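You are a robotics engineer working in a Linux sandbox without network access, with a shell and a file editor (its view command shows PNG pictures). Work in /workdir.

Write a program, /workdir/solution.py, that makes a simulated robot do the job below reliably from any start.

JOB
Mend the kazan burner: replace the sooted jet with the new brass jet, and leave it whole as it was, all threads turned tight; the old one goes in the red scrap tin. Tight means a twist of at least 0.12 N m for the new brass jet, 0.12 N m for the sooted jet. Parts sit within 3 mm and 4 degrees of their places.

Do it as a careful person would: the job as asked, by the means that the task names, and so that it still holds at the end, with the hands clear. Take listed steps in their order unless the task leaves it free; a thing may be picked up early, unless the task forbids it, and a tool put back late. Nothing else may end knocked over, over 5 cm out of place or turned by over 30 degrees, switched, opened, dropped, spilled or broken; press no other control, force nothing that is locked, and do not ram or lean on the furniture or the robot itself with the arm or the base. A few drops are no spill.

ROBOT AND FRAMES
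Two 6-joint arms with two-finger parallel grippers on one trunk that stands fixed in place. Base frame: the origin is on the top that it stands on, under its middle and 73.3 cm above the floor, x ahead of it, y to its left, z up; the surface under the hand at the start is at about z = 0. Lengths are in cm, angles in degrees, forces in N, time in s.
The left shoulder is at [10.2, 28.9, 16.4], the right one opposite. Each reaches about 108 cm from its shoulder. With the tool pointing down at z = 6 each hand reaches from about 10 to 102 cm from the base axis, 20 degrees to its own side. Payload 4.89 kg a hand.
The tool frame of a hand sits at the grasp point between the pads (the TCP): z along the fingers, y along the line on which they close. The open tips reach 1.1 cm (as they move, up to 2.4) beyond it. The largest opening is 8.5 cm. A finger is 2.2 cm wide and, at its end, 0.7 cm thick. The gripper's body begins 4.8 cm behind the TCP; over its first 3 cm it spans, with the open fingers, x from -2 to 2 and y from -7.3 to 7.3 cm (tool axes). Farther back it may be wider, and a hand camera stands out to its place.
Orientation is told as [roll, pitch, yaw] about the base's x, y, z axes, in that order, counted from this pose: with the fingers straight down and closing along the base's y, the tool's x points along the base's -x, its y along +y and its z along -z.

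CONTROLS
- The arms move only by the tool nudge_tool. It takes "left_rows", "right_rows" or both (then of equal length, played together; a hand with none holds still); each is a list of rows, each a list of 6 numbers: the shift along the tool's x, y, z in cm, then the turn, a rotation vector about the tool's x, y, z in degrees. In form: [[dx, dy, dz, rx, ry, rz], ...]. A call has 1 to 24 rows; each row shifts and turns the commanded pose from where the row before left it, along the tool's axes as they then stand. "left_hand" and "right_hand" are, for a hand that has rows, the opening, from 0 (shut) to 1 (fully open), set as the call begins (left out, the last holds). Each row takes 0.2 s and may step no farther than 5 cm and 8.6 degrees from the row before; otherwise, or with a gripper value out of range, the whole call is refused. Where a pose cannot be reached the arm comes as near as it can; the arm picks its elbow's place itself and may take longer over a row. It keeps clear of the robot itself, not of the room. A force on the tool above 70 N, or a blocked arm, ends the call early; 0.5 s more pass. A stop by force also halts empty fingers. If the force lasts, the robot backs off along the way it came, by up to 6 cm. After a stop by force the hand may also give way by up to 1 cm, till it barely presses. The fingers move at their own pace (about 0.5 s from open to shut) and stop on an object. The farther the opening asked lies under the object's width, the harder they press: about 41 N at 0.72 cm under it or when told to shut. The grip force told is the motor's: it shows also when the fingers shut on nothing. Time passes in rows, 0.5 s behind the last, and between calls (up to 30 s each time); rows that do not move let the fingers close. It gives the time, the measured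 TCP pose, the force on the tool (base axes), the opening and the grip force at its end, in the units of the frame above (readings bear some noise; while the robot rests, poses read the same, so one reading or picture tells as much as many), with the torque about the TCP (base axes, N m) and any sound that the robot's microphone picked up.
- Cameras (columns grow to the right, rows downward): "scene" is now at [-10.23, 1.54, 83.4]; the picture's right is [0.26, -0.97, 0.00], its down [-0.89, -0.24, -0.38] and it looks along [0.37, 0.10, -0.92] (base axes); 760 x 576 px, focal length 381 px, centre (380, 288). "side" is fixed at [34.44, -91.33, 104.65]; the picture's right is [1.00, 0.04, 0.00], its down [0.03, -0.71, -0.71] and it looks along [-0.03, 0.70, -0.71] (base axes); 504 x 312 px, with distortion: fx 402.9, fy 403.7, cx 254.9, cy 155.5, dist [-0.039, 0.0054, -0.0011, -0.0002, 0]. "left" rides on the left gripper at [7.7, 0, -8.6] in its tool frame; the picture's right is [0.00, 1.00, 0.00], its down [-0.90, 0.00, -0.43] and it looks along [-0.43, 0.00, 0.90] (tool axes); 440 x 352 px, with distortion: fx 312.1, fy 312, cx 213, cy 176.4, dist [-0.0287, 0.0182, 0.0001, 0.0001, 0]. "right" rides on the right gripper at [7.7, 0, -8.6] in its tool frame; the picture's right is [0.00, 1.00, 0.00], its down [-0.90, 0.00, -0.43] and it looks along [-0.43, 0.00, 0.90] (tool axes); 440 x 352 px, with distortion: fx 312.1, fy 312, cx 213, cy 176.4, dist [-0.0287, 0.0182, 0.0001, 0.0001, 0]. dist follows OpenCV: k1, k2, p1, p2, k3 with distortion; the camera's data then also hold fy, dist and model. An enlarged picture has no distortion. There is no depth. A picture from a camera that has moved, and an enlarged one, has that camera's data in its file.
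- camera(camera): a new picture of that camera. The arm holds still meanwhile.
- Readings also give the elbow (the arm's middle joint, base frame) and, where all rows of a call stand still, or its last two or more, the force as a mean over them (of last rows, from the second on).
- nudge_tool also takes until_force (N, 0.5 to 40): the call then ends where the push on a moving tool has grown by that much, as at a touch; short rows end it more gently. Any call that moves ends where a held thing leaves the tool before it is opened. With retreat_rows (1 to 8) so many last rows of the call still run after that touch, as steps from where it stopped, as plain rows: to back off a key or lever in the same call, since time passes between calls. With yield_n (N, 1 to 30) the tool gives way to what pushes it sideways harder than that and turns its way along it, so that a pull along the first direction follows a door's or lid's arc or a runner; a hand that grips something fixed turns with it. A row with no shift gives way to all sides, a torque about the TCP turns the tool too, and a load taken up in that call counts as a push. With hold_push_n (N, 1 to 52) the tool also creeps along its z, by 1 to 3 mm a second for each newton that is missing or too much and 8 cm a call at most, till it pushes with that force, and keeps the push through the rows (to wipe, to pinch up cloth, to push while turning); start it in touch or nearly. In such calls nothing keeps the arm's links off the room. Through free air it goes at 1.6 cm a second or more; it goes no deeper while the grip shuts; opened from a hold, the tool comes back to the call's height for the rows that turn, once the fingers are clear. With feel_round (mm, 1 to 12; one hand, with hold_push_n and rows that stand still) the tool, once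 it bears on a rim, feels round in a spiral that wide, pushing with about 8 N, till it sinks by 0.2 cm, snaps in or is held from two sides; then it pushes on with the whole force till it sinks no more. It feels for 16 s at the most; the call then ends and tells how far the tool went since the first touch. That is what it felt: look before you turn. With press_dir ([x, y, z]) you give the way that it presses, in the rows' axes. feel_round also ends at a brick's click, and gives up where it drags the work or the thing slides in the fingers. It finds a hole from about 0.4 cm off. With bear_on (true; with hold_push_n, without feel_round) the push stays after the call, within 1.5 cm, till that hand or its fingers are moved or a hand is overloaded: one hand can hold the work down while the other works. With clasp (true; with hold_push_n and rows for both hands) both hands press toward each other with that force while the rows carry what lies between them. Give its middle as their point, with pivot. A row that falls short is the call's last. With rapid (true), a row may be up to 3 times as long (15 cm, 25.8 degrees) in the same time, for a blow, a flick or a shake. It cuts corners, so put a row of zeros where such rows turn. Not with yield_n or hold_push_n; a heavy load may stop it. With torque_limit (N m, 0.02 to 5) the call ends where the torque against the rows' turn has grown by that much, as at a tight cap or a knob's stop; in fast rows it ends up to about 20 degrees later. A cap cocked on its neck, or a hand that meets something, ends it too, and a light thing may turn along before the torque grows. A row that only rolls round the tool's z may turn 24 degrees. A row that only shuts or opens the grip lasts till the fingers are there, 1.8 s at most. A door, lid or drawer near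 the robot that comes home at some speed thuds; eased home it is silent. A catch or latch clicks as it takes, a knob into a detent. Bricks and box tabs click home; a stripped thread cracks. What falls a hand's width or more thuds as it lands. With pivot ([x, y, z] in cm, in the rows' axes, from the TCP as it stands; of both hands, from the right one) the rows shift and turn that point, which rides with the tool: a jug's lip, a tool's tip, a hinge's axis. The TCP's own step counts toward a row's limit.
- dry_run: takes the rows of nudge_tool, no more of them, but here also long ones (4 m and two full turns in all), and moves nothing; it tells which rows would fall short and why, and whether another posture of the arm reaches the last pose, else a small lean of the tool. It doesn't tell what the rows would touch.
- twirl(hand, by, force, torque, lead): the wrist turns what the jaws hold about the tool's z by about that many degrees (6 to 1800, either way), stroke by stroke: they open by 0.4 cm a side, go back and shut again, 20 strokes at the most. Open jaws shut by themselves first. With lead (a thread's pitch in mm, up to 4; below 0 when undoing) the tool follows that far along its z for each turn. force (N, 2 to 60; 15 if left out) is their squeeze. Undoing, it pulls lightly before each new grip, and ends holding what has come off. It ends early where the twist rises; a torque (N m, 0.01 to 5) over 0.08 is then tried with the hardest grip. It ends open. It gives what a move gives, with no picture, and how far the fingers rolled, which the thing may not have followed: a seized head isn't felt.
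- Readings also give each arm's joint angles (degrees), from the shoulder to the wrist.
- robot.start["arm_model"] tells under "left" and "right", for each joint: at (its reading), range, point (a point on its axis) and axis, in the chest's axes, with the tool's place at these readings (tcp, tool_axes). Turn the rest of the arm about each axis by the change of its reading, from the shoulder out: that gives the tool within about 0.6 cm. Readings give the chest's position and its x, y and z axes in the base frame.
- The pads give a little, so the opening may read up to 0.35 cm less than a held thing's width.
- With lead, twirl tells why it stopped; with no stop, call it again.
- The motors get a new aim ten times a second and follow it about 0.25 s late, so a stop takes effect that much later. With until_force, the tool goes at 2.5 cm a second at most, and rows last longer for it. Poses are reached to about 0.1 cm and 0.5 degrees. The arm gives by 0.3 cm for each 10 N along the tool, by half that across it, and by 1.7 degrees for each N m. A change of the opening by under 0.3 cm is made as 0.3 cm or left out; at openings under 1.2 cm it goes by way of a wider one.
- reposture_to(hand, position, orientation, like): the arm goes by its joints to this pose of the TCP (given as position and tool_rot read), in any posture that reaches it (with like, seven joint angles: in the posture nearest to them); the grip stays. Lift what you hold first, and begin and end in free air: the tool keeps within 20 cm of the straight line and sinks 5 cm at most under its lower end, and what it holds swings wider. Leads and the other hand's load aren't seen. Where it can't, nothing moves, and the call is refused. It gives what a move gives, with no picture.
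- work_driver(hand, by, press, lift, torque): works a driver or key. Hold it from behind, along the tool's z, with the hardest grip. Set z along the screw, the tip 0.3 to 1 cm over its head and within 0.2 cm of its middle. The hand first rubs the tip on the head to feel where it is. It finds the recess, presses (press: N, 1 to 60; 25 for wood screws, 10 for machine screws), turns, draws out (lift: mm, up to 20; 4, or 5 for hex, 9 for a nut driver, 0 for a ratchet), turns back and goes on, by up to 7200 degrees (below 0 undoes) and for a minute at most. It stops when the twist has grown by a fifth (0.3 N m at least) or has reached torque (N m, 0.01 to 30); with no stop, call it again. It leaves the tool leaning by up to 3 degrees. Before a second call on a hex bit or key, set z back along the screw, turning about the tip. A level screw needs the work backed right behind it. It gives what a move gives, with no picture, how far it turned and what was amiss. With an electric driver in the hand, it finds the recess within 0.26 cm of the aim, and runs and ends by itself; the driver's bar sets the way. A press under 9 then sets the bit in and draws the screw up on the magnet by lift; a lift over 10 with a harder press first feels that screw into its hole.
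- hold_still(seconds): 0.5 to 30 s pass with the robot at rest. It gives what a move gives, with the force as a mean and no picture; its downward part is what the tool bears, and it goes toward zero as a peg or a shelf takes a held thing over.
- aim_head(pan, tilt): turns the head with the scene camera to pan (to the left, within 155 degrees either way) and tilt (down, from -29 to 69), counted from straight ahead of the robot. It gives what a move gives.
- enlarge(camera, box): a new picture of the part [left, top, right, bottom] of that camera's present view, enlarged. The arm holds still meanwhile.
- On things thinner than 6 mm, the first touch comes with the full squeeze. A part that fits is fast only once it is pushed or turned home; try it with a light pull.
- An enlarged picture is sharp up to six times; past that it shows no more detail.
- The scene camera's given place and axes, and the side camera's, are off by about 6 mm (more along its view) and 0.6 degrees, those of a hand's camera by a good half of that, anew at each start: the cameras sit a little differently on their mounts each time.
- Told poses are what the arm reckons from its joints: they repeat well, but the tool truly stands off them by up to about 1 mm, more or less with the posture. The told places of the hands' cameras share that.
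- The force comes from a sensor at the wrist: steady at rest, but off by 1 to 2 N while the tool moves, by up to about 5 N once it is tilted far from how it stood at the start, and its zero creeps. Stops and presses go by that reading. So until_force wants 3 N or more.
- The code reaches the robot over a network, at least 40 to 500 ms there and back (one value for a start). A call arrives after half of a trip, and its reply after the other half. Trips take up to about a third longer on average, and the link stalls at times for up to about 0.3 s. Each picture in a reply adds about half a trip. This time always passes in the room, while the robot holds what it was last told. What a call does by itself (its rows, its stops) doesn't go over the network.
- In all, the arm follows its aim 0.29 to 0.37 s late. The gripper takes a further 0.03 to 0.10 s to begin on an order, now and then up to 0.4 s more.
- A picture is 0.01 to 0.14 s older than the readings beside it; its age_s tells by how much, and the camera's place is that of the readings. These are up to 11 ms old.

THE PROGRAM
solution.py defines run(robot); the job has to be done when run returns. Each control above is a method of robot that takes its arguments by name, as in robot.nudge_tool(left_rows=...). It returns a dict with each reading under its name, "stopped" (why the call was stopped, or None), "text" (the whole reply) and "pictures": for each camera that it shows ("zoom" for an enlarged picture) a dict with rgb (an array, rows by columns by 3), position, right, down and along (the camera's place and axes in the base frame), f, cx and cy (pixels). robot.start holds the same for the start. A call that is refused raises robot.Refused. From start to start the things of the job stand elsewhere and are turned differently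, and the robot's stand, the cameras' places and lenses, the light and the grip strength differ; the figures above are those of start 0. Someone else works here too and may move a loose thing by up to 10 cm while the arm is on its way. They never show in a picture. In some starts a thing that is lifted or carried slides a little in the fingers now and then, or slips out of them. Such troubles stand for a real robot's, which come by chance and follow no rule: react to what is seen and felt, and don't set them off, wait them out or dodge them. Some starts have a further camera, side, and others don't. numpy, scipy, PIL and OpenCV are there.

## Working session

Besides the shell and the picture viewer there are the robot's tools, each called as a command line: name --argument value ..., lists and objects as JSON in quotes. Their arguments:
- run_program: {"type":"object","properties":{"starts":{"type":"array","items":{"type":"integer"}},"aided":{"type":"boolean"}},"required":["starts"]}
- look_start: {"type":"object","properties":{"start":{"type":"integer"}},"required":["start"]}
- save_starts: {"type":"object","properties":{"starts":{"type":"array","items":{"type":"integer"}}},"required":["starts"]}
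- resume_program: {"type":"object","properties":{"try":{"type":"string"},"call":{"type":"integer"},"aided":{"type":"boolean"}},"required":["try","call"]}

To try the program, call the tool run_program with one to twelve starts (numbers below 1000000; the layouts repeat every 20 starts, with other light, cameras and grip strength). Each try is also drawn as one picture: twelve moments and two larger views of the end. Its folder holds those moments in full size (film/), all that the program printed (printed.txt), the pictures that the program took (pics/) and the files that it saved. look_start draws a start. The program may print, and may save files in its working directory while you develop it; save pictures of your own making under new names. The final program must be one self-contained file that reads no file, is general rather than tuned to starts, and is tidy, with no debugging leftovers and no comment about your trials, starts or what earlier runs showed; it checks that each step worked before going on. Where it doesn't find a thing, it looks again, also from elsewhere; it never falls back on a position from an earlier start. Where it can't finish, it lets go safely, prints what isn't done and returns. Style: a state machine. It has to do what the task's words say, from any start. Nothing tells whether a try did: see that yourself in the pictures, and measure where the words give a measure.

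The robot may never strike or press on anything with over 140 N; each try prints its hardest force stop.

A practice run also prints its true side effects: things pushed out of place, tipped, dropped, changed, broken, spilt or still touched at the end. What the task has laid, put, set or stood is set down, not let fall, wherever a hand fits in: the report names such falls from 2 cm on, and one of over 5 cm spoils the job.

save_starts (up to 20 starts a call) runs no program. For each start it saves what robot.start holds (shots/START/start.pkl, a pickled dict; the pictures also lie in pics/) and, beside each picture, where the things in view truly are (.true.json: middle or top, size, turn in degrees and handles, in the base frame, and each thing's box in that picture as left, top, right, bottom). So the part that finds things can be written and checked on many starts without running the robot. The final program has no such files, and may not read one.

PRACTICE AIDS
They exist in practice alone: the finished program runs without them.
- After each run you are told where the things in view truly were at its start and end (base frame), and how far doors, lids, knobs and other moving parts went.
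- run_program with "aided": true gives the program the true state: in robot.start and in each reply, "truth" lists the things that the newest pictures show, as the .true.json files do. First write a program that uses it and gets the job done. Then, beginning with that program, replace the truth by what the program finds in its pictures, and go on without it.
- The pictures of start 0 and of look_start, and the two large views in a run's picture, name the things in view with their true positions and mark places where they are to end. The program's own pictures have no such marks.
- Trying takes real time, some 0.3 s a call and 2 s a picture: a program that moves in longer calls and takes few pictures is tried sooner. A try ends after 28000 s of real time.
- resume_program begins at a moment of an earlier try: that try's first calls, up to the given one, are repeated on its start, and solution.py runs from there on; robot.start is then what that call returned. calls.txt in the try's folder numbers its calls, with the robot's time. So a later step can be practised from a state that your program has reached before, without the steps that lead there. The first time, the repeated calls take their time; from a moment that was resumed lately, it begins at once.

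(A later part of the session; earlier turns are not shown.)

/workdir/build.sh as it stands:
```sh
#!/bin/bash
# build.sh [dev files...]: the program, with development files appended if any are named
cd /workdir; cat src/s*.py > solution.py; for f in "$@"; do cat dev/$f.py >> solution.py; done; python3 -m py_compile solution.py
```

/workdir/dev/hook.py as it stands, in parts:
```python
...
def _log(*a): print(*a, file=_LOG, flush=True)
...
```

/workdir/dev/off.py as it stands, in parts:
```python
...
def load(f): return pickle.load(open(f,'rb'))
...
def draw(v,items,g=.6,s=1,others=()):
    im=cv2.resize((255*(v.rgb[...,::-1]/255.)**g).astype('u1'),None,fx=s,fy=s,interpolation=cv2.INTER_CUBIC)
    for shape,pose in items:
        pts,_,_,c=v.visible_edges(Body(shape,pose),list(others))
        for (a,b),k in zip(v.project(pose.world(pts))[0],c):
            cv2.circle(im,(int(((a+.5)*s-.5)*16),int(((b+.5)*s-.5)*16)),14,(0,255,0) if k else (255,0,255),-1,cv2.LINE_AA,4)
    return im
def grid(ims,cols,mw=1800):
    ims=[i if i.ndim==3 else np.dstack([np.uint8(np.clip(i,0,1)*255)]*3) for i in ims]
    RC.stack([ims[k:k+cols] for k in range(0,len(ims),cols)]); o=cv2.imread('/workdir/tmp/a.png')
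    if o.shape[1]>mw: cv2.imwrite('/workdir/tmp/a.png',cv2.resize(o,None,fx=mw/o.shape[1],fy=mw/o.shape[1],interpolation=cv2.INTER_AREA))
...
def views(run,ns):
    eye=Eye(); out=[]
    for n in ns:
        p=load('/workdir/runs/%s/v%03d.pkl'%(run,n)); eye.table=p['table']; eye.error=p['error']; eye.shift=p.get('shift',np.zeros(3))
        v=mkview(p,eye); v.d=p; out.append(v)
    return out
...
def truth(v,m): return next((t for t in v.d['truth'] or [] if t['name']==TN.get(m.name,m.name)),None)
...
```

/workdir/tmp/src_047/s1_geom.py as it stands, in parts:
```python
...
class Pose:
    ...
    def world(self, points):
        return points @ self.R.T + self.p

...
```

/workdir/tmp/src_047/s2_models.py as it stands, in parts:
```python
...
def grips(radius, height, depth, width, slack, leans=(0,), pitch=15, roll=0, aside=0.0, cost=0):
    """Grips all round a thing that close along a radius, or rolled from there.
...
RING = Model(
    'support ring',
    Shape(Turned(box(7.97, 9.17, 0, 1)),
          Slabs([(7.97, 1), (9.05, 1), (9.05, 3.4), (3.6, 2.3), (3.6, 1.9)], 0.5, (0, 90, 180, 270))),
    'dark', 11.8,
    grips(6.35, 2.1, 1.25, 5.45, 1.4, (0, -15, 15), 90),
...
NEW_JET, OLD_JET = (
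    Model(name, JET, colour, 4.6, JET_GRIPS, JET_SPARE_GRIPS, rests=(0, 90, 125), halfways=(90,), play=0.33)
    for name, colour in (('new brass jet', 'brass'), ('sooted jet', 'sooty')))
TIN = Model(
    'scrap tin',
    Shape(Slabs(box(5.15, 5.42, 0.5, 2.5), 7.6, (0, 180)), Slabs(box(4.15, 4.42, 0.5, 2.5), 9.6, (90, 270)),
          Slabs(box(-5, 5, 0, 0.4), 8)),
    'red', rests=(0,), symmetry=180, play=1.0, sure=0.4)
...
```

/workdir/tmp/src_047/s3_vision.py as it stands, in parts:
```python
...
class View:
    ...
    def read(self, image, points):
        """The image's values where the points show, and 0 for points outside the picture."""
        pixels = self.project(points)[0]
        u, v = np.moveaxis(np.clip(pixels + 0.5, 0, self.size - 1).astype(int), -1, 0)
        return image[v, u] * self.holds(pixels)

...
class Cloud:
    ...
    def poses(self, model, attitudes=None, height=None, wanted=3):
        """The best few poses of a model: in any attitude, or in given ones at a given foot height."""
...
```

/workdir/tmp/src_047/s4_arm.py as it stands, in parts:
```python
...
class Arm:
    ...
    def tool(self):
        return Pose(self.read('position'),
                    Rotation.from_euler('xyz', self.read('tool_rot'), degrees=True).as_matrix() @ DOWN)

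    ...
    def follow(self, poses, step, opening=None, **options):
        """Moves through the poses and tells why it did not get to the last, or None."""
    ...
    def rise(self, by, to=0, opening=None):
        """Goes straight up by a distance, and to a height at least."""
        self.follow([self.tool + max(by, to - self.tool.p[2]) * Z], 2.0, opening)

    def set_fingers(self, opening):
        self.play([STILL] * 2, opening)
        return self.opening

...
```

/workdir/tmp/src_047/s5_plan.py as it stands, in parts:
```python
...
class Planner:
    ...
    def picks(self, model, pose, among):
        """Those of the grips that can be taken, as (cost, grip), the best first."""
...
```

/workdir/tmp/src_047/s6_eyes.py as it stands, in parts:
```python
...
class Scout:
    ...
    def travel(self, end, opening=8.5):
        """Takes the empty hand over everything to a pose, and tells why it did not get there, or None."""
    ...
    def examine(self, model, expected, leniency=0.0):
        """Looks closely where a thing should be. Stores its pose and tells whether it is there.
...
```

```bash
cd /workdir && ls runs | grep 047; grep -v unreach runs/047_start10*/log.txt | sed 's/  */ /g' | cut -c1-170 | head -70
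```

```text
047_start0
047_start10
047_start12
047_start13
047_start16
047_start18
047_start21
047_start22
047_start31
047_start34
047_start6
047_start8
 1 make_room cpu0.1 
 base (31.93 10.14 -0.00) t0.0 y-90 eye (-0.02 0.34 -0.40) (0.11 0.16 0.02)
 89 survey cpu12.2 
 seen v11-12 scrap tin True (28.42 -13.00 0.03) t1.1 y-7 ag 0.59 su 0.58 err (-0.02 0.09 -0.05) true t0 
 99 locate scrap tin cpu0.8 
 seen v13-14 new brass jet True (24.93 -3.06 1.16) t90.8 y83 ag 0.93 su 0.77 err (0.01 0.14 -0.01) true t90 rival t92 su 0.64
 112 locate new brass jet cpu4.0 
 112 plan new brass jet the table cpu5.1 lean 110 pick (25.12 -2.70 2.91) l20.6 s-98 place (56.00 24.50 1.19) t90.0 y105 
 135 grasp new brass jet the table cpu0.1 w 2.38 z 2.93
 DROP new brass jet (26.66 -2.31 16.69) l20.7 s-98
 143 carry new brass jet the table cpu2.3 w 3.96 z 16.66
 145 dropped new brass jet the table cpu0.0 
 145 locate new brass jet the table cpu0.0 
 seen v18-19 new brass jet True (28.54 5.77 2.57) t124.4 y-94 ag 0.78 su 0.67 err (-0.09 0.07 -0.01) true t126 rival t83 su 0.68
 179 search new brass jet the table cpu8.2 
 seen v20-21 support ring True (31.93 10.12 11.75) t0.4 y-90 ag 0.91 su 0.81 err (-0.06 0.13 -0.00) true t0 rival t179 su 0.53
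 192 locate support ring the table cpu2.1 
 seen v22-23 scrap tin True (28.35 -13.02 -0.03) t0.3 y-7 ag 0.66 su 0.63 err (-0.06 0.07 -0.05) true t0 
 203 locate scrap tin the table cpu0.8 
 seen v24-25 burner head False None err true t0 
 213 locate burner head the table cpu1.7 
 seen v29-30 burner head True (32.08 9.63 2.86) t4.1 y-90 ag 0.77 su 0.38 err (0.03 -0.10 -0.15) true t0 
 243 search burner head the table cpu4.4 
 243 plan burner head the table cpu0.6 
 243 drag burner head the table cpu4.5 
 seen v31-32 burner head True (31.48 10.57 3.00) t5.4 y-90 ag 0.83 su 0.42 err (-0.27 0.30 -0.02) true t0 
 265 locate burner head the table cpu2.0 
 seen v33-34 support ring True (31.93 10.13 11.74) t0.4 y-90 ag 0.82 su 0.75 err (-0.06 0.13 -0.00) true t0 rival t179 su 0.41
 275 locate support ring the table cpu2.5 
 275 plan burner head the table cpu0.7 
 275 drag burner head the table cpu5.4 
 seen v35-36 burner head False None err true t0 
 293 locate burner head the table cpu1.9 
 seen v40-41 burner head True (31.97 10.05 2.96) t1.0 y-90 ag 0.95 su 0.56 err (-0.14 0.15 -0.00) true t0 
 322 search burner head the table cpu4.5 
 seen v42-43 support ring True (31.97 10.12 11.71) t0.5 y-90 ag 0.84 su 0.74 err (-0.06 0.12 -0.00) true t0 rival t179 su 0.60
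 333 locate support ring the table cpu2.5 
 333 plan burner head the table cpu0.7 
 333 drag burner head the table cpu5.6 
 seen v44-45 burner head True (32.00 10.06 2.90) t1.1 y-90 ag 0.90 su 0.59 err (-0.14 0.13 -0.00) true t0 
 350 locate burner head the table cpu2.0 
 seen v46-47 support ring True (31.93 10.13 11.76) t0.4 y-90 ag 0.84 su 0.74 err (-0.08 0.13 -0.00) true t0 rival t178 su 0.44
 361 locate support ring the table cpu2.4 
 361 plan burner head the table cpu0.7 
 361 drag burner head the table cpu5.2 
 seen v48-49 burner head True (32.05 10.03 2.88) t1.4 y-90 ag 0.91 su 0.57 err (-0.14 0.14 -0.00) true t0 
 378 locate burner head the table cpu2.0 
 seen v50-51 support ring True (31.95 10.13 11.71) t0.4 y-90 ag 0.83 su 0.73 err (-0.07 0.13 -0.00) true t0 rival t179 su 0.58
 389 locate support ring the table cpu2.4 
 389 plan burner head the table cpu0.6 
 389 drag burner head the table cpu5.0 
 seen v52-53 burner head True (32.00 10.01 2.94) t1.3 y-90 ag 0.93 su 0.61 err (-0.13 0.14 -0.00) true t0 
 406 locate burner head the table cpu1.9 
 seen v54-55 support ring True (31.96 10.12 11.73) t0.4 y-90 ag 0.84 su 0.75 err (-0.06 0.12 -0.00) true t0 rival t180 su 0.58
 416 locate support ring the table cpu2.3 
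 416 plan burner head the table cpu0.6 
 416 drag burner head the table cpu4.7 
 seen v56-57 burner head True (32.02 9.99 2.90) t1.5 y-90 ag 0.93 su 0.59 err (-0.14 0.14 -0.00) true t0 
 433 locate burner head the table cpu1.9 
 seen v58-59 support ring True (31.95 10.12 11.76) t0.3 y-90 ag 0.84 su 0.74 err (-0.06 0.12 -0.00) true t0 rival t179 su 0.55
 443 locate support ring the table cpu2.3 
 443 plan burner head the table cpu0.7 
 443 drag burner head the table cpu4.9 
 seen v60-61 burner head True (32.03 10.06 2.95) t1.4 y-90 ag 0.92 su 0.58 err (-0.15 0.13 -0.00) true t0 
 460 locate burner head the table cpu1.9 
 seen v62-63 support ring True (31.93 10.12 11.71) t0.4 y-90 ag 0.84 su 0.74 err (-0.09 0.12 -0.00) true t0 rival t179 su 0.59
 471 locate support ring the table cpu2.4 
 471 plan burner head the table cpu0.6 
 471 drag burner head the table cpu4.7 
 seen v64-65 burner head True (32.08 10.05 2.92) t1.6 y-90 ag 0.92 su 0.57 err (-0.13 0.13 -0.00) true t0 
```

```bash
cd /workdir && grep -v unreach runs/047_start16*/log.txt | sed 's/  */ /g' | cut -c1-170 | awk '/DROP flame cap/{f=1} f' | head -50; sed -n 275,299p src/s3_vision.py; sed -n 1,52p src/s4_arm.py
```

```text
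 DROP flame cap (51.98 20.84 4.36) l0.2 s-15
 1142 carry flame cap its seat cpu3.1 w 5.09 z 4.33
 1143 dropped flame cap its seat cpu0.0 
 1143 locate flame cap its seat cpu0.0 
 seen v68-69 flame cap True (52.88 23.87 0.01) t0.3 y-90 ag 0.82 su 0.62 err (0.08 -0.03 -0.05) true t0 rival t179 su 0.38
 1171 search flame cap its seat cpu4.0 
 1171 plan flame cap its seat cpu0.8 lean 0 pick (53.77 27.12 2.44) l0.0 s-15 place (32.03 10.01 11.10) t0.0 y-90 
 1184 grasp flame cap its seat cpu0.0 w 3.72 z 2.45
 DROP flame cap (34.12 13.62 16.03) l0.2 s-15
 1196 carry flame cap its seat cpu2.2 w 5.09 z 16.01
 1198 dropped flame cap its seat cpu0.0 
 1198 locate flame cap its seat cpu0.0 
 seen v73-74 flame cap True (33.08 10.65 11.62) t8.0 y-90 ag 0.90 su 0.85 err (-0.00 0.01 -0.03) true t8 
 1226 search flame cap its seat cpu3.8 
 seen v75-76 flame ring True (32.03 9.84 10.62) t167.2 y160 ag 0.83 su 0.43 err (-0.16 -0.23 -1.16) true t0 rival t14 su 0.41
 1237 locate flame ring its seat cpu1.5 
 1237 plan flame cap the table cpu0.8 lean 0 pick (32.79 13.84 14.29) l8.0 s-0 place (62.00 40.00 0.00) t0.0 y-90 
 1253 grasp flame cap the table cpu0.1 w 3.89 z 14.27
 1268 carry flame cap the table cpu3.3 w 3.89 z 4.32
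 stop touched (62.08 43.37 2.41) l0.1 s0 w 3.89 F [ 0.2 -0.3 -2.1] Tz 0.02 
 1275 set_down flame cap the table cpu0.0 
 seen v77-80 burner head False (28.77 12.76 8.21) t55.9 y-31 ag 0.29 su 0.19 err true t0 rival t74 su 0.20
 1301 locate burner head the table cpu5.6 
 seen v84-87 burner head False (27.88 10.63 8.47) t66.2 y103 ag 0.21 su 0.21 err true t0 
 seen v88-89 burner head False (27.76 9.59 7.56) t59.8 y164 ag 0.25 su 0.18 err true t0 rival t73 su 0.22
 seen v90-91 burner head False (36.46 10.16 5.64) t45.3 y-60 ag 0.38 su 0.25 err true t0 rival t73 su 0.24
 1369 search burner head the table cpu14.8 
 seen v99-102 burner head False (27.27 9.17 9.88) t65.5 y63 ag 0.27 su 0.24 err true t0 rival t66 su 0.20
 seen v103-108 burner head True (32.20 10.09 3.02) t1.3 y-54 ag 0.76 su 0.47 err (-0.04 0.03 0.00) true t0 rival t59 su 0.26
 1480 search burner head the table cpu21.3 
 1480 plan burner head the table cpu0.8 lean 0 pick (32.51 13.58 10.21) l0.0 s-7 place (42.00 36.00 0.00) t0.0 y-97 
 1494 grasp burner head the table cpu0.0 w 3.84 z 10.25
 1509 carry burner head the table cpu2.8 w 3.84 z 10.57
 stop touched (42.44 39.62 7.35) l0.3 s-8 w 3.84 F [ 0. -0.2 -4.1] Tz 0.0 
 1517 set_down burner head the table cpu0.0 
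 seen v109-110 flame ring False None err true t0 
 1528 locate flame ring the table cpu1.2 
 seen v114-115 flame ring True (42.02 36.31 8.69) t179.9 y-119 ag 0.90 su 0.72 err (0.02 0.01 -0.11) true t0 rival t0 su 0.73
 1556 search flame ring the table cpu4.2 
 1556 plan flame ring the table cpu0.7 lean 0 pick (39.52 40.15 10.31) l0.1 s33 place (38.00 58.00 0.00) t0.0 y-102 
 1571 grasp flame ring the table cpu0.1 w 0.72 z 10.32
 1579 carry flame ring the table cpu1.3 w 0.72 z 5.23
 stop touched (35.52 61.86 3.33) l0.3 s33 w 0.72 F [-0.1 -0.1 -1.6] Tz 0.02 
 1586 set_down flame ring the table cpu0.0 
 seen v116-117 burner head True (42.10 36.31 0.01) t0.7 y-97 ag 0.80 su 0.70 err (0.02 -0.01 0.00) true t0 rival t46 su 0.36
 1596 locate burner head its seat cpu2.6 
 1596 plan burner head its seat cpu0.8 lean 0 pick (42.48 39.84 7.21) l0.0 s-7 place (32.03 10.01 3.00) t0.0 y-90 
 1611 grasp burner head its seat cpu0.0 w 3.84 z 7.26
 stop lost (48.39 30.11 10.43) l0.3 s-6 w 0.0 F [-0.2 0.2 0.1] Tz 0.01 
 1617 carry burner head its seat cpu2.6 w 0.00 z 10.43
        else:
            axes = turn(random.uniform(0, 360, (count, 1)) * Z) @ turn(attitudes * Y)
            freedom = X + Y, Z
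        inner = np.einsum('nij,nj->ni', axes, shape.core[random.integers(len(shape.core), size=count)])
        places = self.seeds[random.integers(len(self.seeds), size=count)] - inner
        if attitudes is not None:
            places[:, 2] = height
        best = np.argsort(-self.score(shape, places, axes))[:60]
        places, axes = places[best], axes[best]
        for size in np.geomspace(2.4, 0.3, 10) * self.step:
            jitter = random.normal(0, size, (len(best), 30, 2, 3)) * freedom
            jitter[:, 0] = 0
            new_axes = turn(jitter[:, :, 1].reshape(-1, 3) * 45 / shape.radius) @ np.repeat(axes, 30, 0)
            new_places = ((places + axes @ shape.middle)[:, None] + jitter[:, :, 0]).reshape(-1, 3)
            new_places -= new_axes @ shape.middle
            scores = self.score(shape, new_places, new_axes).reshape(-1, 30)
            best = scores.argmax(1) + 30 * np.arange(len(scores))
            places, axes, scores = new_places[best], new_axes[best], scores.max(1)
        chosen = []
        for k in np.argsort(-scores):
            pose = Pose(places[k], axes[k])
            if scores[k] > 0.15 and all(length(pose.p - c.p) > 3 * self.step or pose.axis @ c.axis < 0.93 for c in chosen):
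                chosen.append(pose)
        return chosen[:wanted]


# ----------------------------------------------------------------------------------------- arm

TOUCHED, TWISTED, SANK, LOST, BLOCKED, SHORT = 'touched', 'twisted', 'sank', 'lost', 'blocked', 'short'
STILL = [0.0] * 6
Posture = namedtuple('Posture', 'pan twist links')


class Arm:
    """One arm: its readings, its reach, and its motions through absolute poses."""
    UPPER_ARM, FOREARM, WRIST, HAND = 42.5, 39.2, 10.0, 24.2
    LINK_RADIUS, NEAREST, TWIST_LIMIT = 5.5, 27.0, 168.0
    ROWS, ROW_TURN = 24, 8.0

    def __init__(self, robot, side):
        self.robot, self.side, self.reading = robot, side, robot.start
        model = robot.start['arm_model'][side]
        chest = Pose(robot.start['chest position'], np.array(robot.start['chest axes']).T)
        joints = chest.world(np.array(model['point']))
        self.root = joints[0]
        self.offset = (joints[6] - joints[0]) @ chest.R @ model['axis'][1]

    def read(self, name):
        return np.array(self.reading[f'{self.side}_{name}'], float)

    @property
    def tool(self):
        return Pose(self.read('position'),
                    Rotation.from_euler('xyz', self.read('tool_rot'), degrees=True).as_matrix() @ DOWN)

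    @property
    def opening(self):
        return float(self.read('grip_width'))

    def posture(self, tool):
        """Shoulder pan, wrist twist and points along the outer links, or None out of reach."""
        wrist = tool.p - self.HAND * tool.axis
        away = length((wrist - self.root)[:2])
        pan = bearing(wrist - self.root) - np.degrees(np.arcsin(np.clip(self.offset / away, -1, 1)))
        ahead, aside = heading(pan), heading(pan + 90)
        link = unit(np.cross(tool.axis, aside))
        knuckle = wrist - self.WRIST * link
        forward, upward = (knuckle - self.root) @ ahead, (knuckle - self.root) @ Z
        span = np.hypot(forward, upward)
        if (min(away, length((tool.p - self.root)[:2])) < self.NEAREST - 8 * (tool.p[2] > 25)
                or abs(tool.axis @ aside) > 0.95 or not 16 < span < self.UPPER_ARM + self.FOREARM - 1):
            return None
        rise = np.arctan2(upward, forward) + np.arccos(
            (self.UPPER_ARM ** 2 + span ** 2 - self.FOREARM ** 2) / (2 * self.UPPER_ARM * span))
        elbow = self.root + self.UPPER_ARM * (np.cos(rise) * ahead + np.sin(rise) * Z)
        twist = np.degrees(np.arctan2(np.cross(link, tool.R[:, 0]) @ tool.axis, -link @ tool.R[:, 0]))
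        joint = knuckle - self.offset * aside
```

```bash
cd /workdir && python3 - <<'E'
import json,glob
for s in range(20):
    T={}
    for f in glob.glob('shots/%d/pics/*.true.json'%s):
        d=json.load(open(f))
        for t in (d if isinstance(d,list) else d.get('things',d.get('truth',[]))): T[t['name']]=t
    print(s,[(k[:8],[round(x) for x in T[k].get('centre',T[k].get('middle',[0,0,0]))[:2]]) for k in T if k in('new brass jet','red scrap tin','kazan support ring') or 'leaf' in k])
E
grep -v unreach runs/047_start21*/log.txt | sed 's/  */ /g' | cut -c1-150 | head -24;  grep unreach runs/047_start21*/log.txt | sed 's/  */ /g' | cut -c1-330 | sed -n '1p;30p;200p;600p'; python3 -V
```

```text
0 [('kazan su', [37, 15]), ('new bras', [21, 0]), ('leaflet', [53, -19]), ('red scra', [28, -12])]
1 [('kazan su', [37, 15]), ('new bras', [25, 0]), ('leaflet', [60, -19]), ('red scra', [29, -15])]
2 [('kazan su', [37, 15]), ('new bras', [28, -4]), ('leaflet', [65, 1])]
3 [('kazan su', [37, 5]), ('new bras', [24, -27]), ('leaflet', [63, -11])]
4 [('kazan su', [37, 5]), ('new bras', [40, -10]), ('leaflet', [64, -15])]
5 [('kazan su', [37, 15]), ('new bras', [13, 5]), ('leaflet', [64, -16]), ('red scra', [30, -10])]
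6 [('kazan su', [32, 10]), ('new bras', [30, -8]), ('leaflet', [59, -22])]
7 [('kazan su', [32, 10]), ('new bras', [34, -22]), ('leaflet', [49, -22]), ('red scra', [31, -10])]
8 [('kazan su', [37, 15]), ('new bras', [24, 10]), ('leaflet', [65, -4]), ('red scra', [29, -15])]
9 [('kazan su', [32, 10]), ('new bras', [10, -4]), ('leaflet', [57, -16]), ('red scra', [22, -10])]
10 [('kazan su', [32, 10]), ('new bras', [25, -2]), ('leaflet', [57, -22]), ('red scra', [28, -13])]
11 [('kazan su', [32, 10]), ('new bras', [13, 5]), ('leaflet', [54, -13])]
12 [('kazan su', [32, 10]), ('new bras', [14, -11]), ('leaflet', [56, -7])]
13 [('kazan su', [37, 15]), ('new bras', [16, -6]), ('leaflet', [65, -20]), ('red scra', [29, -15])]
14 [('kazan su', [32, 10]), ('new bras', [25, -11]), ('leaflet', [58, -6])]
15 [('kazan su', [32, 10]), ('new bras', [32, -9]), ('leaflet', [53, -6])]
16 [('kazan su', [32, 10]), ('new bras', [15, -2]), ('leaflet', [57, -15])]
17 [('kazan su', [37, 15]), ('new bras', [19, -2]), ('leaflet', [64, -7]), ('red scra', [26, -12])]
18 [('kazan su', [37, 15]), ('new bras', [20, -10]), ('leaflet', [61, -1]), ('red scra', [34, -4])]
19 [('kazan su', [32, 10]), ('new bras', [42, -8]), ('leaflet', [61, -7])]
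 2 make_room cpu0.1 
 base (37.08 14.95 0.00) t0.0 y-90 eye (-0.23 0.24 0.07) (-0.07 -0.04 -0.00)
 81 survey cpu11.7 
 seen v11-12 scrap tin True (29.08 -15.07 0.01) t0.7 y90 ag 0.62 su 0.61 err (0.08 -0.07 -0.05) true t0 
 90 locate scrap tin cpu1.1 
 seen v13-14 new brass jet True (25.50 1.32 1.10) t90.6 y-105 ag 0.95 su 0.82 err (0.12 -0.13 -0.01) true t90 rival t5 su 0.67
 98 locate new brass jet cpu3.3 
 98 plan new brass jet the table cpu0.8 lean 45 pick (24.73 -1.24 2.66) l45.1 s-104 place (64.00 18.00 0.00) t0.0 y123 
 115 grasp new brass jet the table cpu0.1 w 4.00 z 5.09
 seen v15-16 new brass jet False None err true t90 
 122 locate new brass jet the table cpu0.4 
 seen v20-21 new brass jet True (20.33 -7.21 1.15) t91.1 y-21 ag 0.95 su 0.74 err (0.13 -0.10 -0.01) true t90 rival t26 su 0.65
 148 search new brass jet the table cpu6.7 
 148 plan new brass jet the table cpu0.6 lean 45 pick (18.72 -9.33 2.66) l45.0 s-126 place (62.00 16.00 0.00) t0.0 y39 
 161 grasp new brass jet the table cpu0.1 w 2.35 z 2.70
 stop lost (24.91 -8.51 6.12) l36.7 s-118 w 0.0 F [ 0. -1.1 -0.3] Tz -0.03 
 165 carry new brass jet the table cpu2.5 w 0.00 z 6.12
 167 dropped new brass jet the table cpu0.0 
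 167 locate new brass jet the table cpu0.0 
 seen v25-26 new brass jet True (15.84 -23.24 1.14) t89.8 y-8 ag 0.92 su 0.72 err (0.13 -0.04 -0.01) true t90 rival t9 su 0.58
 192 search new brass jet the table cpu7.0 
 seen v27-28 scrap tin True (29.15 -15.09 -0.04) t2.4 y89 ag 0.60 su 0.61 err (0.09 -0.08 -0.05) true t0 
 203 locate scrap tin the table cpu0.9 
 203 plan new brass jet the table cpu0.6 lean 45 pick (18.49 -23.61 2.66) l45.0 s-8 place (26.00 -34.00 0.00) t0.0 y-38 
 unreachable (15.01 -35.57 10.95) l20.9 s-166 left hand would fall short: row 13, 14 (row 13: the arm would meet the other arm; short by 0.4 cm and 1.0 degrees; no clear posture reaches the last pose from here; it does with the tool turned by [-12.0, 7.0, -5.0] degrees about the base axes)
 unreachable (42.00 46.00 2.99) l0.0 s60 left hand would fall short: row 5 (row 5: the arm would meet the robot's body; short by 5.3 cm and 0.0 degrees; another posture of the arm reaches the last pose)
 unreachable (19.00 -37.11 11.11) l21.0 s-60 left hand would fall short: row 8, 9, 10, 11, 12, 13, 14 (row 8: the arm would meet the other arm; short by 0.5 cm and 5.0 degrees; no clear posture reaches the last pose from here; it does with the tool turned by [-7.0, 13.0, 2.0] degrees about the base axes)
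 unreachable (16.74 -38.08 8.71) l15.0 s-60 left hand would fall short: row 4, 5, 6, 7 (row 4: the arm would meet the other arm; short by 1.8 cm and 6.0 degrees; no clear posture reaches the last pose from here)
Python 3.13.15
```

```bash
cd /workdir && cat dev/t5.py | head -20; grep -v unreach runs/047_start21*/log.txt | sed 's/  */ /g' | cut -c1-150 | sed -n '25,50p'; grep -v unreach runs/047_start34*/log.txt | sed 's/  */ /g' | cut -c1-150 | grep -A14 "DROP sooted" | head -30; python3 dev/t5.py 047_start34
```

```text
exec(open('dev/off.py').read())
run=sys.argv[1]; nv=int(sys.argv[2]) if len(sys.argv)>2 else 5
vs=views(run,range(nv))
fs=FreeSpace.__new__(FreeSpace); vars(fs).update(load('runs/%s/free.pkl'%run))
im=np.dstack([np.clip(fs.floor/10+.5,0,1)*255,(fs.space[:,:,3]>0)*255,(fs.space[:,:,15]>0)*255]).astype('u1')[::-1,::-1]
im=cv2.resize(im,None,fx=3.2,fy=3.2,interpolation=cv2.INTER_NEAREST)
print(fs.walls)
grid([draw(x,[]) for x in vs]+[im],3)
 216 grasp new brass jet the table cpu0.1 w 2.40 z 2.65
 DROP new brass jet (21.79 -28.73 5.38) l11.9 s-24
 221 carry new brass jet the table cpu0.2 w 3.97 z 5.35
 222 dropped new brass jet the table cpu0.0 
 222 locate new brass jet the table cpu0.0 
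 seen v32-33 new brass jet True (14.83 -37.87 1.07) t90.4 y-43 ag 0.94 su 0.83 err (0.16 -0.04 -0.01) true t90 rival t13 su 0.66
 251 search new brass jet the table cpu8.6 
 seen v34-35 scrap tin True (29.12 -15.00 0.05) t1.5 y90 ag 0.62 su 0.57 err (0.12 -0.03 -0.05) true t0 
 262 locate scrap tin the table cpu1.2 
 262 plan new brass jet the table cpu12.3 
 262 drag new brass jet the table cpu20.4 
 seen v36-37 new brass jet True (14.83 -37.89 1.03) t90.4 y-43 ag 0.93 su 0.83 err (0.16 -0.06 -0.01) true t90 rival t10 su 0.65
 319 locate new brass jet the table cpu5.2 
 319 plan new brass jet the table cpu12.3 
 319 drag new brass jet the table cpu8.8 
 seen v38-39 new brass jet True (14.86 -37.86 1.11) t90.7 y-43 ag 0.94 su 0.83 err (0.17 -0.05 -0.01) true t90 rival t9 su 0.67
 360 locate new brass jet the table cpu4.1 
 360 plan new brass jet the table cpu11.4 
 360 drag new brass jet the table cpu8.4 
 seen v40-41 new brass jet True (14.84 -37.87 1.05) t90.4 y-43 ag 0.93 su 0.82 err (0.17 -0.04 -0.01) true t90 rival t12 su 0.63
 400 locate new brass jet the table cpu4.3 
 400 plan new brass jet the table cpu12.3 
 400 drag new brass jet the table cpu9.2 
 seen v42-43 new brass jet True (14.85 -37.86 1.08) t90.5 y-43 ag 0.93 su 0.82 err (0.17 -0.04 -0.01) true t90 rival t14 su 0.65
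 441 locate new brass jet the table cpu4.3 
 441 plan new brass jet the table cpu12.0 
 DROP sooted jet (24.77 -7.39 7.29) l0.3 s8
 751 carry sooted jet the tin cpu1.7 w 3.80 z 7.29
 752 dropped sooted jet the tin cpu0.0 
 752 locate sooted jet the tin cpu0.0 
 seen v59-60 sooted jet True (24.88 -8.18 0.08) t4.0 y49 ag 0.80 su 0.51 err (0.05 0.08 -0.00) true t0 rival t85 su 0.35
 779 search sooted jet the tin cpu7.0 
 seen v61-62 scrap tin True (12.96 -4.01 -0.03) t1.5 y88 ag 0.70 su 0.68 err (0.01 -0.01 -0.05) true t0 
 790 locate scrap tin the tin cpu1.0 
 seen v63-64 new brass jet True (34.02 -15.95 -0.02) t0.4 y90 ag 0.91 su 0.63 err (0.01 0.04 -0.00) true t0 rival t179 su 0.68
 804 locate new brass jet the tin cpu3.5 
 804 plan sooted jet the tin cpu1.3 lean 0 pick (24.95 -8.12 2.78) l0.0 s-23 place (12.91 -4.01 0.40) t0.0 y-53 
 822 grasp sooted jet the tin cpu0.2 w 2.32 z 2.77
 DROP sooted jet (20.92 -7.17 6.05) l0.1 s-13
 827 carry sooted jet the tin cpu0.2 w 3.80 z 6.04
 829 dropped sooted jet the tin cpu0.0 
 829 locate sooted jet the tin cpu0.0 
 seen v68-71 sooted jet False None err true t126 
 867 search sooted jet the tin cpu10.4 
 seen v79-80 sooted jet False (8.16 -36.20 1.56) t117.9 y158 ag 0.31 su 0.21 err true t126 rival t81 su 0.20
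 931 search sooted jet the tin cpu8.8 
 seen v84-85 sooted jet False (5.34 -35.94 2.49) t160.0 y134 ag 0.23 su 0.16 err true t126 rival t91 su 0.16
 961 search sooted jet the tin cpu6.7 
 seen v93-94 sooted jet False (5.73 -35.80 2.35) t162.2 y49 ag 0.30 su 0.21 err true t126 
 1024 search sooted jet the tin cpu9.0 
 seen v98-99 sooted jet False (8.32 -36.52 1.98) t120.2 y139 ag 0.31 su 0.21 err true t126 rival t125 su 0.16
 seen v100-101 sooted jet False (3.56 -36.17 0.44) t81.9 y35 ag 0.21 su 0.15 err true t126 
 seen v102-102 sooted jet False None err true t126 
[73. 74.]
```

View /workdir/tmp/a.png

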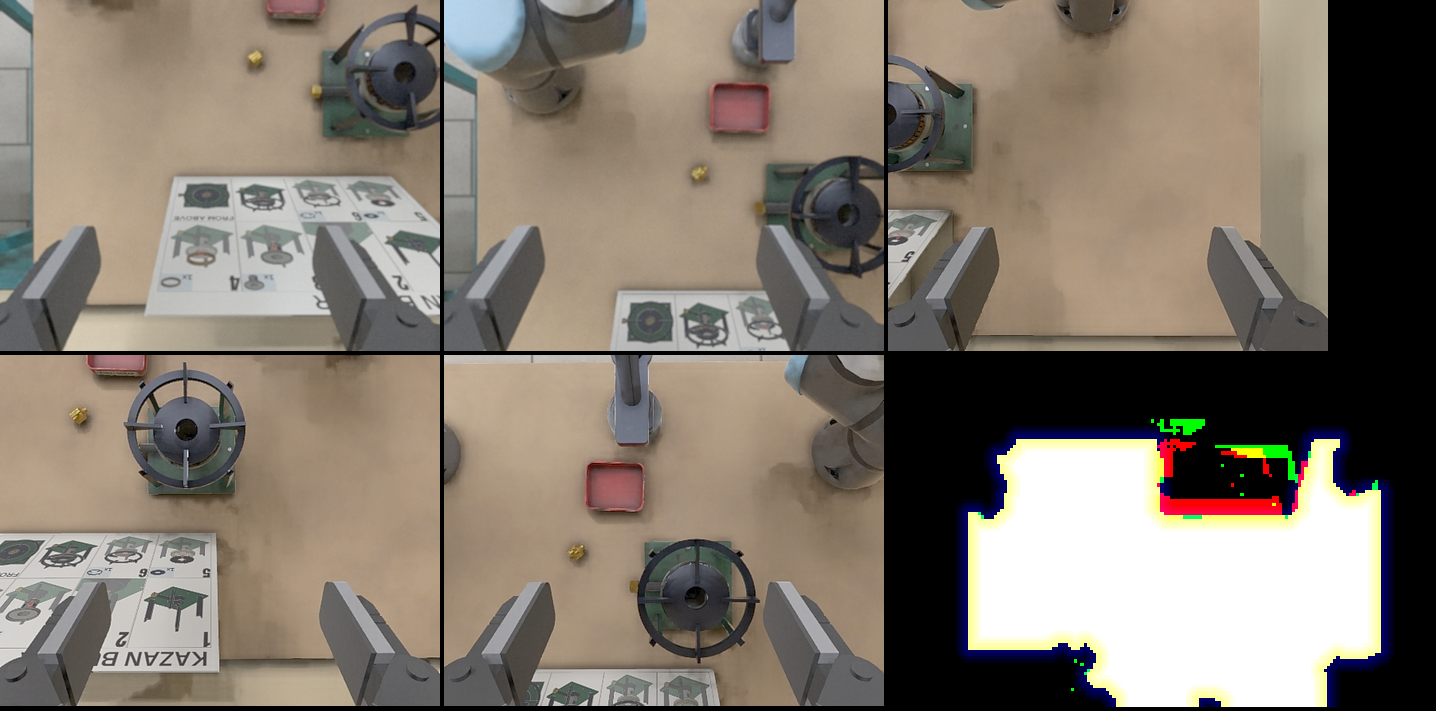

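```bash
cd /workdir && grep -v unreach runs/047_start34*/log.txt | sed 's/  */ /g' | cut -c1-150 | sed -n '/v102-102/,$p' | head -8; cat dev/t6.py; python3 - <<'E'
exec(open('dev/off.py').read())
vs=views('047_start34',[65,66,67,68,69,70])
for v in vs: print(truth(v,OLD_JET) and (truth(v,OLD_JET)['centre'],truth(v,OLD_JET)['tilt']))
print(truth(vs[0],TIN)['centre'])
grid([draw(v,[]) for v in vs],3,1300)
E
```

```text
 seen v102-102 sooted jet False None err true t126 
 1076 search sooted jet the tin cpu12.7 
 seen v110-111 sooted jet False (6.38 -35.69 2.47) t159.0 y179 ag 0.29 su 0.20 err true t126 
 1136 search sooted jet the tin cpu7.8 
 seen v115-116 sooted jet False (5.98 -35.42 2.91) t160.4 y-147 ag 0.28 su 0.20 err true t126 rival t88 su 0.19
 1168 search sooted jet the tin cpu6.4 
 seen v124-125 sooted jet False (5.59 -37.07 1.68) t122.0 y110 ag 0.32 su 0.21 err true t126 rival t11 su 0.15
 1231 search sooted jet the tin cpu8.1 
"""t6 RUN name n... : wide search offline"""
exec(open('dev/off.py').read())
run=sys.argv[1]; m=MODELS[sys.argv[2]]; ns=[int(a) for a in sys.argv[3:]]
vs=views(run,ns); w=world_of(vs[-1]); w.poses.pop(m,None)
fs=FreeSpace.__new__(FreeSpace); vars(fs).update(load('runs/%s/free.pkl'%run)); w.free=fs
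t=next(t for t in (truth(v,m) for v in vs) if t); c=np.array(t['centre']); print(c,t['tilt'])
sc=Scout.__new__(Scout); sc.world=w
low,high=(*(c[:2]-28),-1),(*(c[:2]+28),19)
t0=time.time(); found=sc.sightings(m,vs,low,high); print(time.time()-t0)
for s in found: print(sp(s),'odd %.2f'%w.oddness(m,s.pose),np.round(s.pose.world(m.shape.middle)-c,2))
cl=Cloud(m.colour,vs,w.bodies(m),w.free,low,high)
top=cv2.resize(np.float32(cl.value.max(2))[::-1,::-1]*.5+.5,(352,352),interpolation=cv2.INTER_NEAREST)
grid([draw(x,[(m.shape,s.pose) for s in found[:1]],others=w.bodies(m)) for x in vs]+[top]+[x.share[m.colour] for x in vs],len(vs)+1)
([18.6, -11.6, 1.2], 126)
([18.6, -11.6, 1.2], 126)
([18.6, -11.6, 1.2], 126)
([18.6, -11.6, 1.2], 126)
([18.6, -11.6, 1.2], 126)
([18.6, -11.6, 1.2], 126)
[12.9, -4.0, 1.3]
```

View /workdir/tmp/a.png

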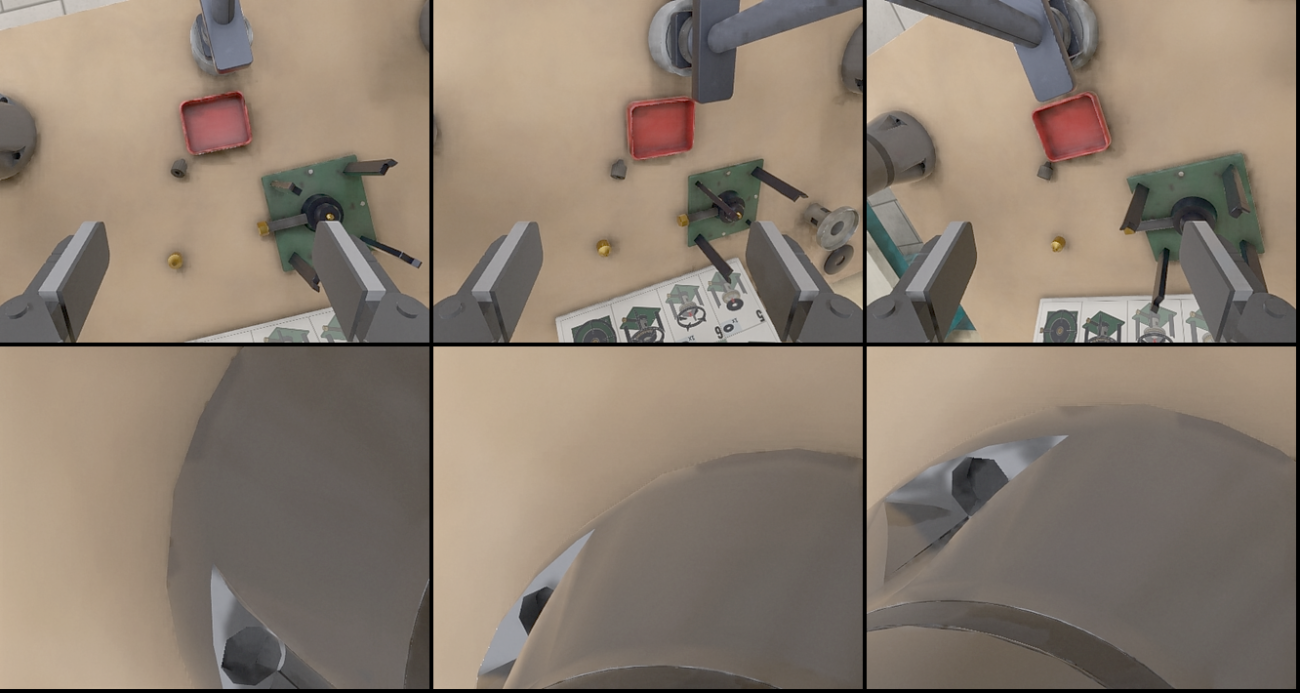

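```bash
cd /workdir && python3 dev/t6.py 047_start34 "sooted jet" 65 66 67
```

```text
[ 18.6 -11.6   1.2] 126
2.777458667755127
[  4.59 -36.82   2.1 ] tilt 138.8 yaw 115.7 ag 0.40 su 0.30 odd 0.42 [-14.59 -24.42  -0.23]
[  3.6  -35.64   2.03] tilt 132.1 yaw 12.5 ag 0.33 su 0.23 odd 0.28 [-13.96 -23.63  -0.18]
[  5.55 -35.62   1.54] tilt 117.8 yaw 153.2 ag 0.37 su 0.24 odd 0.37 [-14.37 -23.99  -0.36]
[  2.66 -36.38   0.88] tilt 95.8 yaw 22.4 ag 0.36 su 0.24 odd 0.49 [-14.56 -24.21  -0.47]
[  5.12 -35.15   1.1 ] tilt 101.6 yaw 137.3 ag 0.31 su 0.24 odd 0.44 [-14.77 -24.26  -0.4 ]
[  3.33 -35.97   0.53] tilt 66.4 yaw -176.2 ag 0.27 su 0.18 odd 0.55 [-13.9  -24.25  -0.06]
```

View /workdir/tmp/a.png

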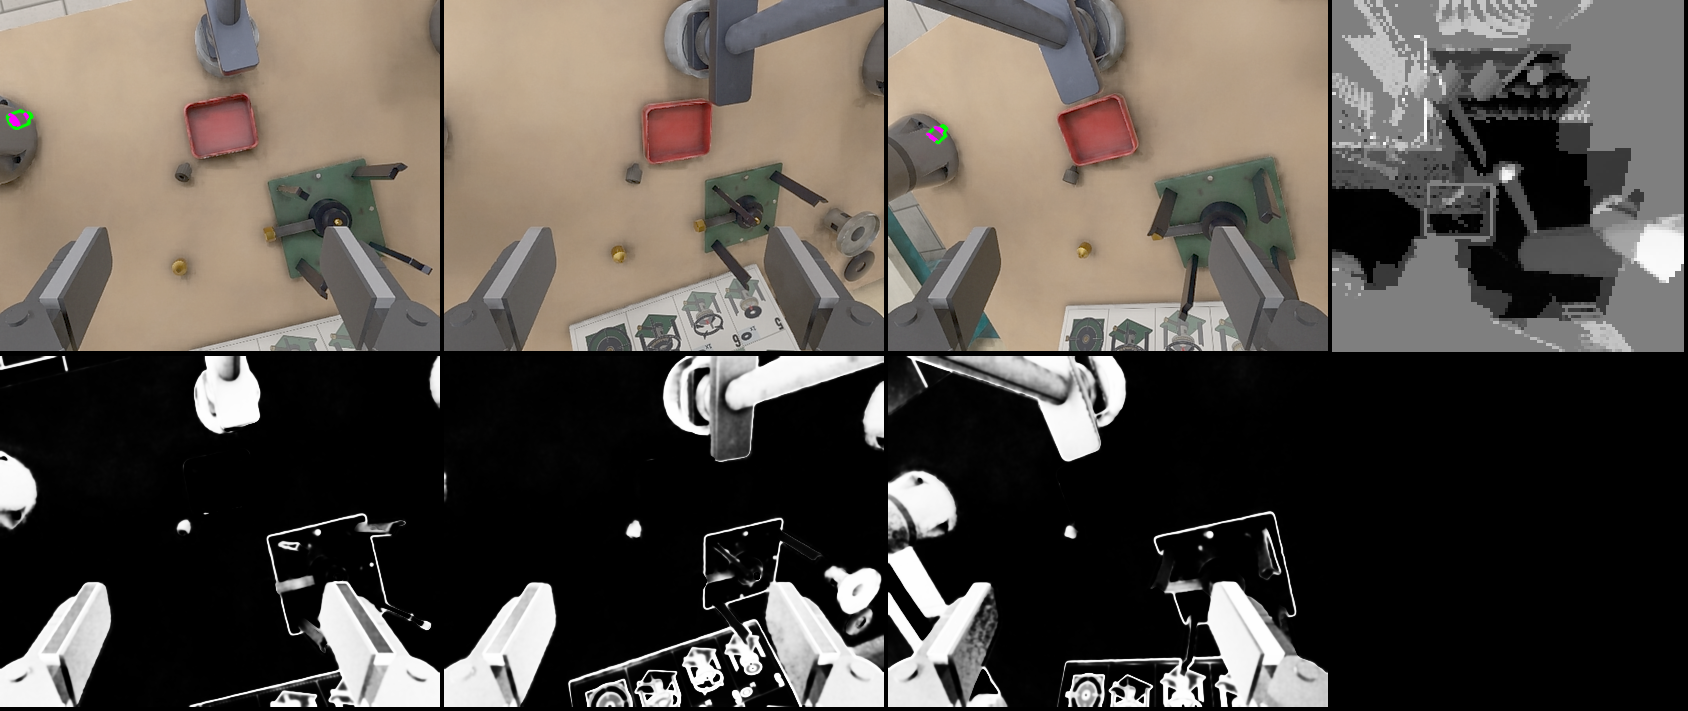

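```bash
cd /workdir && grep -h -B2 -A2 "stop blocked" runs/04[57]_start*/log.txt | grep -v unreach | sed 's/  */ /g' | cut -c1-190 | head -40; grep -c "stop blocked" runs/04[57]_start*/log.txt | grep -v ':0'
```

```text
 1026 search support ring its seat cpu4.3 
 1026 plan support ring its seat cpu0.2 lean 0 pick (42.63 31.17 2.86) l0.0 s-0 place (32.04 9.93 11.80) t0.0 y-90 
 stop blocked (42.66 31.14 2.97) l0.7 s-0 w 5.36 F [-1.3 1.5 5. ] Tz -0.04 stopped in row 1 (left hand): the force on the tool passed i
 1038 grasp support ring its seat cpu0.1 w 5.36 z 2.97
 1050 carry support ring its seat cpu2.0 w 5.40 z 18.44
--
 802 locate support ring its seat cpu2.1 
 802 plan support ring its seat cpu0.2 lean 0 pick (39.96 -27.62 2.86) l0.0 s0 place (37.01 15.02 11.80) t0.0 y-90 
 stop blocked (39.95 -27.65 2.99) l0.7 s0 w 5.37 F [-2.3 -0.2 2.1] Tz 0.04 stopped in row 2 (left hand): the force on the tool passed i
 815 grasp support ring its seat cpu0.1 w 5.37 z 2.99
 835 carry support ring its seat cpu8.1 w 5.41 z 18.40
--
 299 locate new brass jet the table cpu4.1 
 299 plan new brass jet the table cpu0.8 
 stop blocked (23.66 19.18 10.38) l29.9 s-180 w 0.0 F [-1.6 0.7 1.1] Tz -0.1 stopped in row 8 (left hand): the force on the tool passed i
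 stop touched (23.98 19.63 4.92) l14.8 s-200 w 0.0 F [ 0. -0.3 1.3] Tz 0.0 
 332 drag new brass jet the table cpu5.3 
--
 1225 locate support ring its seat cpu1.9 
 1225 plan support ring its seat cpu0.2 lean 0 pick (43.96 -25.61 2.86) l0.0 s0 place (37.06 15.06 11.80) t0.0 y-90 
 stop blocked (43.94 -25.67 3.05) l0.7 s0 w 5.39 F [-1.7 -2.6 0.1] Tz 0.01 stopped in row 1 (left hand): the force on the tool passed i
 1236 grasp support ring its seat cpu0.1 w 5.39 z 3.05
 1252 carry support ring its seat cpu4.6 w 5.39 z 18.41
runs/045_start14/log.txt:1
runs/047_start13/log.txt:1
runs/047_start31/log.txt:1
runs/047_start8/log.txt:1
```

```bash
cd /workdir && ls runs/047_start13 | grep -v '^v[0-9]' ; grep -h -i -o ".\{60\}passed.\{200\}" runs/047_start13/calls.txt runs/047_start31/calls.txt | head -3; grep -rh -i "hardest" runs/04[57]_start*/*.txt | head
```

```text
calls.txt
film
film.png
free.pkl
log.txt
pics
printed.txt
solution.py
```

```bash
cd /workdir && cat dev/mkresume.py; grep -n -B6 "stop blocked" runs/047_start13/log.txt | grep seen; grep -n "enlarge" runs/047_start13/calls.txt | wc -l; grep -n enlarge runs/047_start13/calls.txt | tail -12 | cut -c1-100
```

```text
"""mkresume.py RUN VIEW 'python statements on job' : solution.py that takes up the job from the state saved with that view"""
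import sys,pickle,zlib,base64,subprocess,numpy as np
run,n,code=sys.argv[1],int(sys.argv[2]),sys.argv[3]
d=pickle.load(open('/workdir/runs/%s/v%03d.pkl'%(run,n),'rb')); d={k:d[k] for k in('error','shift','table','base','poses')}
f=pickle.load(open('/workdir/runs/%s/free.pkl'%run,'rb')); d['free']={k:(np.minimum(v,20).astype('f2') if v.ndim>1 else v) for k,v in f.items()}
subprocess.run(['/workdir/build.sh','hook']+sys.argv[4:])
open('/workdir/solution.py','a').write('''
_STATE = %r
def _start(job):
    import zlib, base64
    d = pickle.loads(zlib.decompress(base64.b64decode(_STATE))); w = job.world; eye = job.scout.camera.eye
    eye.error, eye.shift, eye.table = d['error'], d['shift'], d['table']
    M = {m.name: m for m in (*STACK, NEW_JET, OLD_JET, TIN)}
    w.base = Pose(*d['base']); w.poses = {M[k]: Pose(*p) for k, p in d['poses'].items()}
    w.free = FreeSpace.__new__(FreeSpace); vars(w.free).update({k: v.astype(float) for k, v in d['free'].items()})
    for m in M.values(): job.last_seen[m] = w.base
    job.arm.rise(8)
    %s
    return job.choose
Job.make_room = _start
_run = run
def run(robot):
    robot.start['pictures'] = {s: robot.camera(camera=s)['pictures'][s] for s in ('left', 'right')}
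    _run(robot)
'''%(base64.b64encode(zlib.compress(pickle.dumps(d))).decode(),code))
97-        seen v44-45 flame cap True (37.01 14.86 11.17) t0.4 y-90 ag 0.92 su 0.89 err (0.03 0.06 -0.05) true t0 rival t80 su 0.18
99-        seen v46-47 support ring True (40.03 -33.97 -0.03) t0.2 y-90 ag 0.67 su 0.53 err (0.01 0.03 0.00) true t0 rival t174 su 0.26
56
349:349 782.2 s enlarge
353:353 786.3 s enlarge
357:357 794.2 s enlarge
362:362 802.5 s enlarge
380:380 847.3 s enlarge
384:384 851.4 s enlarge
388:388 857.7 s enlarge
392:392 861.8 s enlarge
396:396 869.3 s enlarge
400:400 873.4 s enlarge
404:404 878.5 s enlarge
408:408 882.6 s enlarge
```

```bash
cd /workdir && cat > dev/x_ring.py <<'E'

def _exp(job):
    arm = job.arm
    for depth in (1.25, 0.9):
        G = grips(6.35, 2.1, depth, 5.45, 1.4, (0,), 90)
        for dz in (0.0, 0.1, 0.2, -0.1):
            job.scout.examine(RING, job.world.poses[RING]); pose = job.world.poses[RING]
            grip = job.planner.picks(RING, pose, G)[0][1]
            pick = pose @ grip.tool + dz * Z
            job.scout.travel(pick + 4 * Z, grip.opening)
            for off in (0, 0.3, 0, -0.3, 0):
                arm.follow([pick + off * pick.R[:, 1], None], 0.5)
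                arm.set_fingers(0)
                _log('depth', depth, 'dz', dz, 'off', off, 'z %.2f' % arm.tool.p[2], 'w', arm.opening, 'F', arm.read('ft_force'), (arm.reading['stopped'] or '')[:200])
                arm.set_fingers(grip.opening)
            arm.rise(6)
    raise SystemExit
E
python3 dev/mkresume.py 047_start13 47 "_exp(job)" x_ring
```

```text
(no output)
```

resume_program --try "047_start13" --call 362 --aided true

```text
start 13: the program ran to its end; ended at 1178 s after 236 calls; force stops 0; side effects: none; picture: runs/048_start13/film.png
truly, at the start (base frame, cm): burner head middle [37.0, 15.0, 6.9], turned -90.0 degrees; brass flame ring middle [37.0, 15.0, 10.9], turned -90.0 degrees; flame cap middle [37.0, 15.0, 11.8], turned -90.0 degrees; kazan support ring middle [37.0, 15.0, 13.5], turned -90.0 degrees; new brass jet middle [16.4, -6.1, 1.2], turned 37.0 degrees; gorelka scrap top [29.0, -15.0, 0.4], turned -90.0 degrees; leaflet middle [64.6, -20.3, 13.3], turned -90.0 degrees; red scrap tin middle [29.0, -15.0, 1.3], turned -90.0 degrees
truly, at the end (base frame, cm): burner head middle [37.0, 15.1, 6.9], turned -90.0 degrees; brass flame ring middle [37.0, 15.0, 10.9], turned -89.0 degrees; flame cap middle [37.0, 14.8, 11.8], turned -91.0 degrees; kazan support ring middle [39.6, -33.0, 1.7], turned -87.0 degrees; new brass jet middle [37.0, 15.0, 6.1], turned -113.0 degrees; sooted jet middle [29.1, -15.0, 1.9], turned -80.0 degrees; gorelka scrap top [29.0, -15.0, 0.4], turned -90.0 degrees; red scrap tin middle [29.0, -15.0, 1.3], turned -90.0 degrees; leaflet middle [64.6, -20.3, 13.3], turned -90.0 degrees
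```

```bash
cd /workdir; grep "^depth" runs/048_start13/log.txt | cut -c1-110 | awk '{print $2,$4,$6,$8,$10,$12,$13,$14,$15}' | column -c 200 | head -24
```

```text
bash: column: command not found
```

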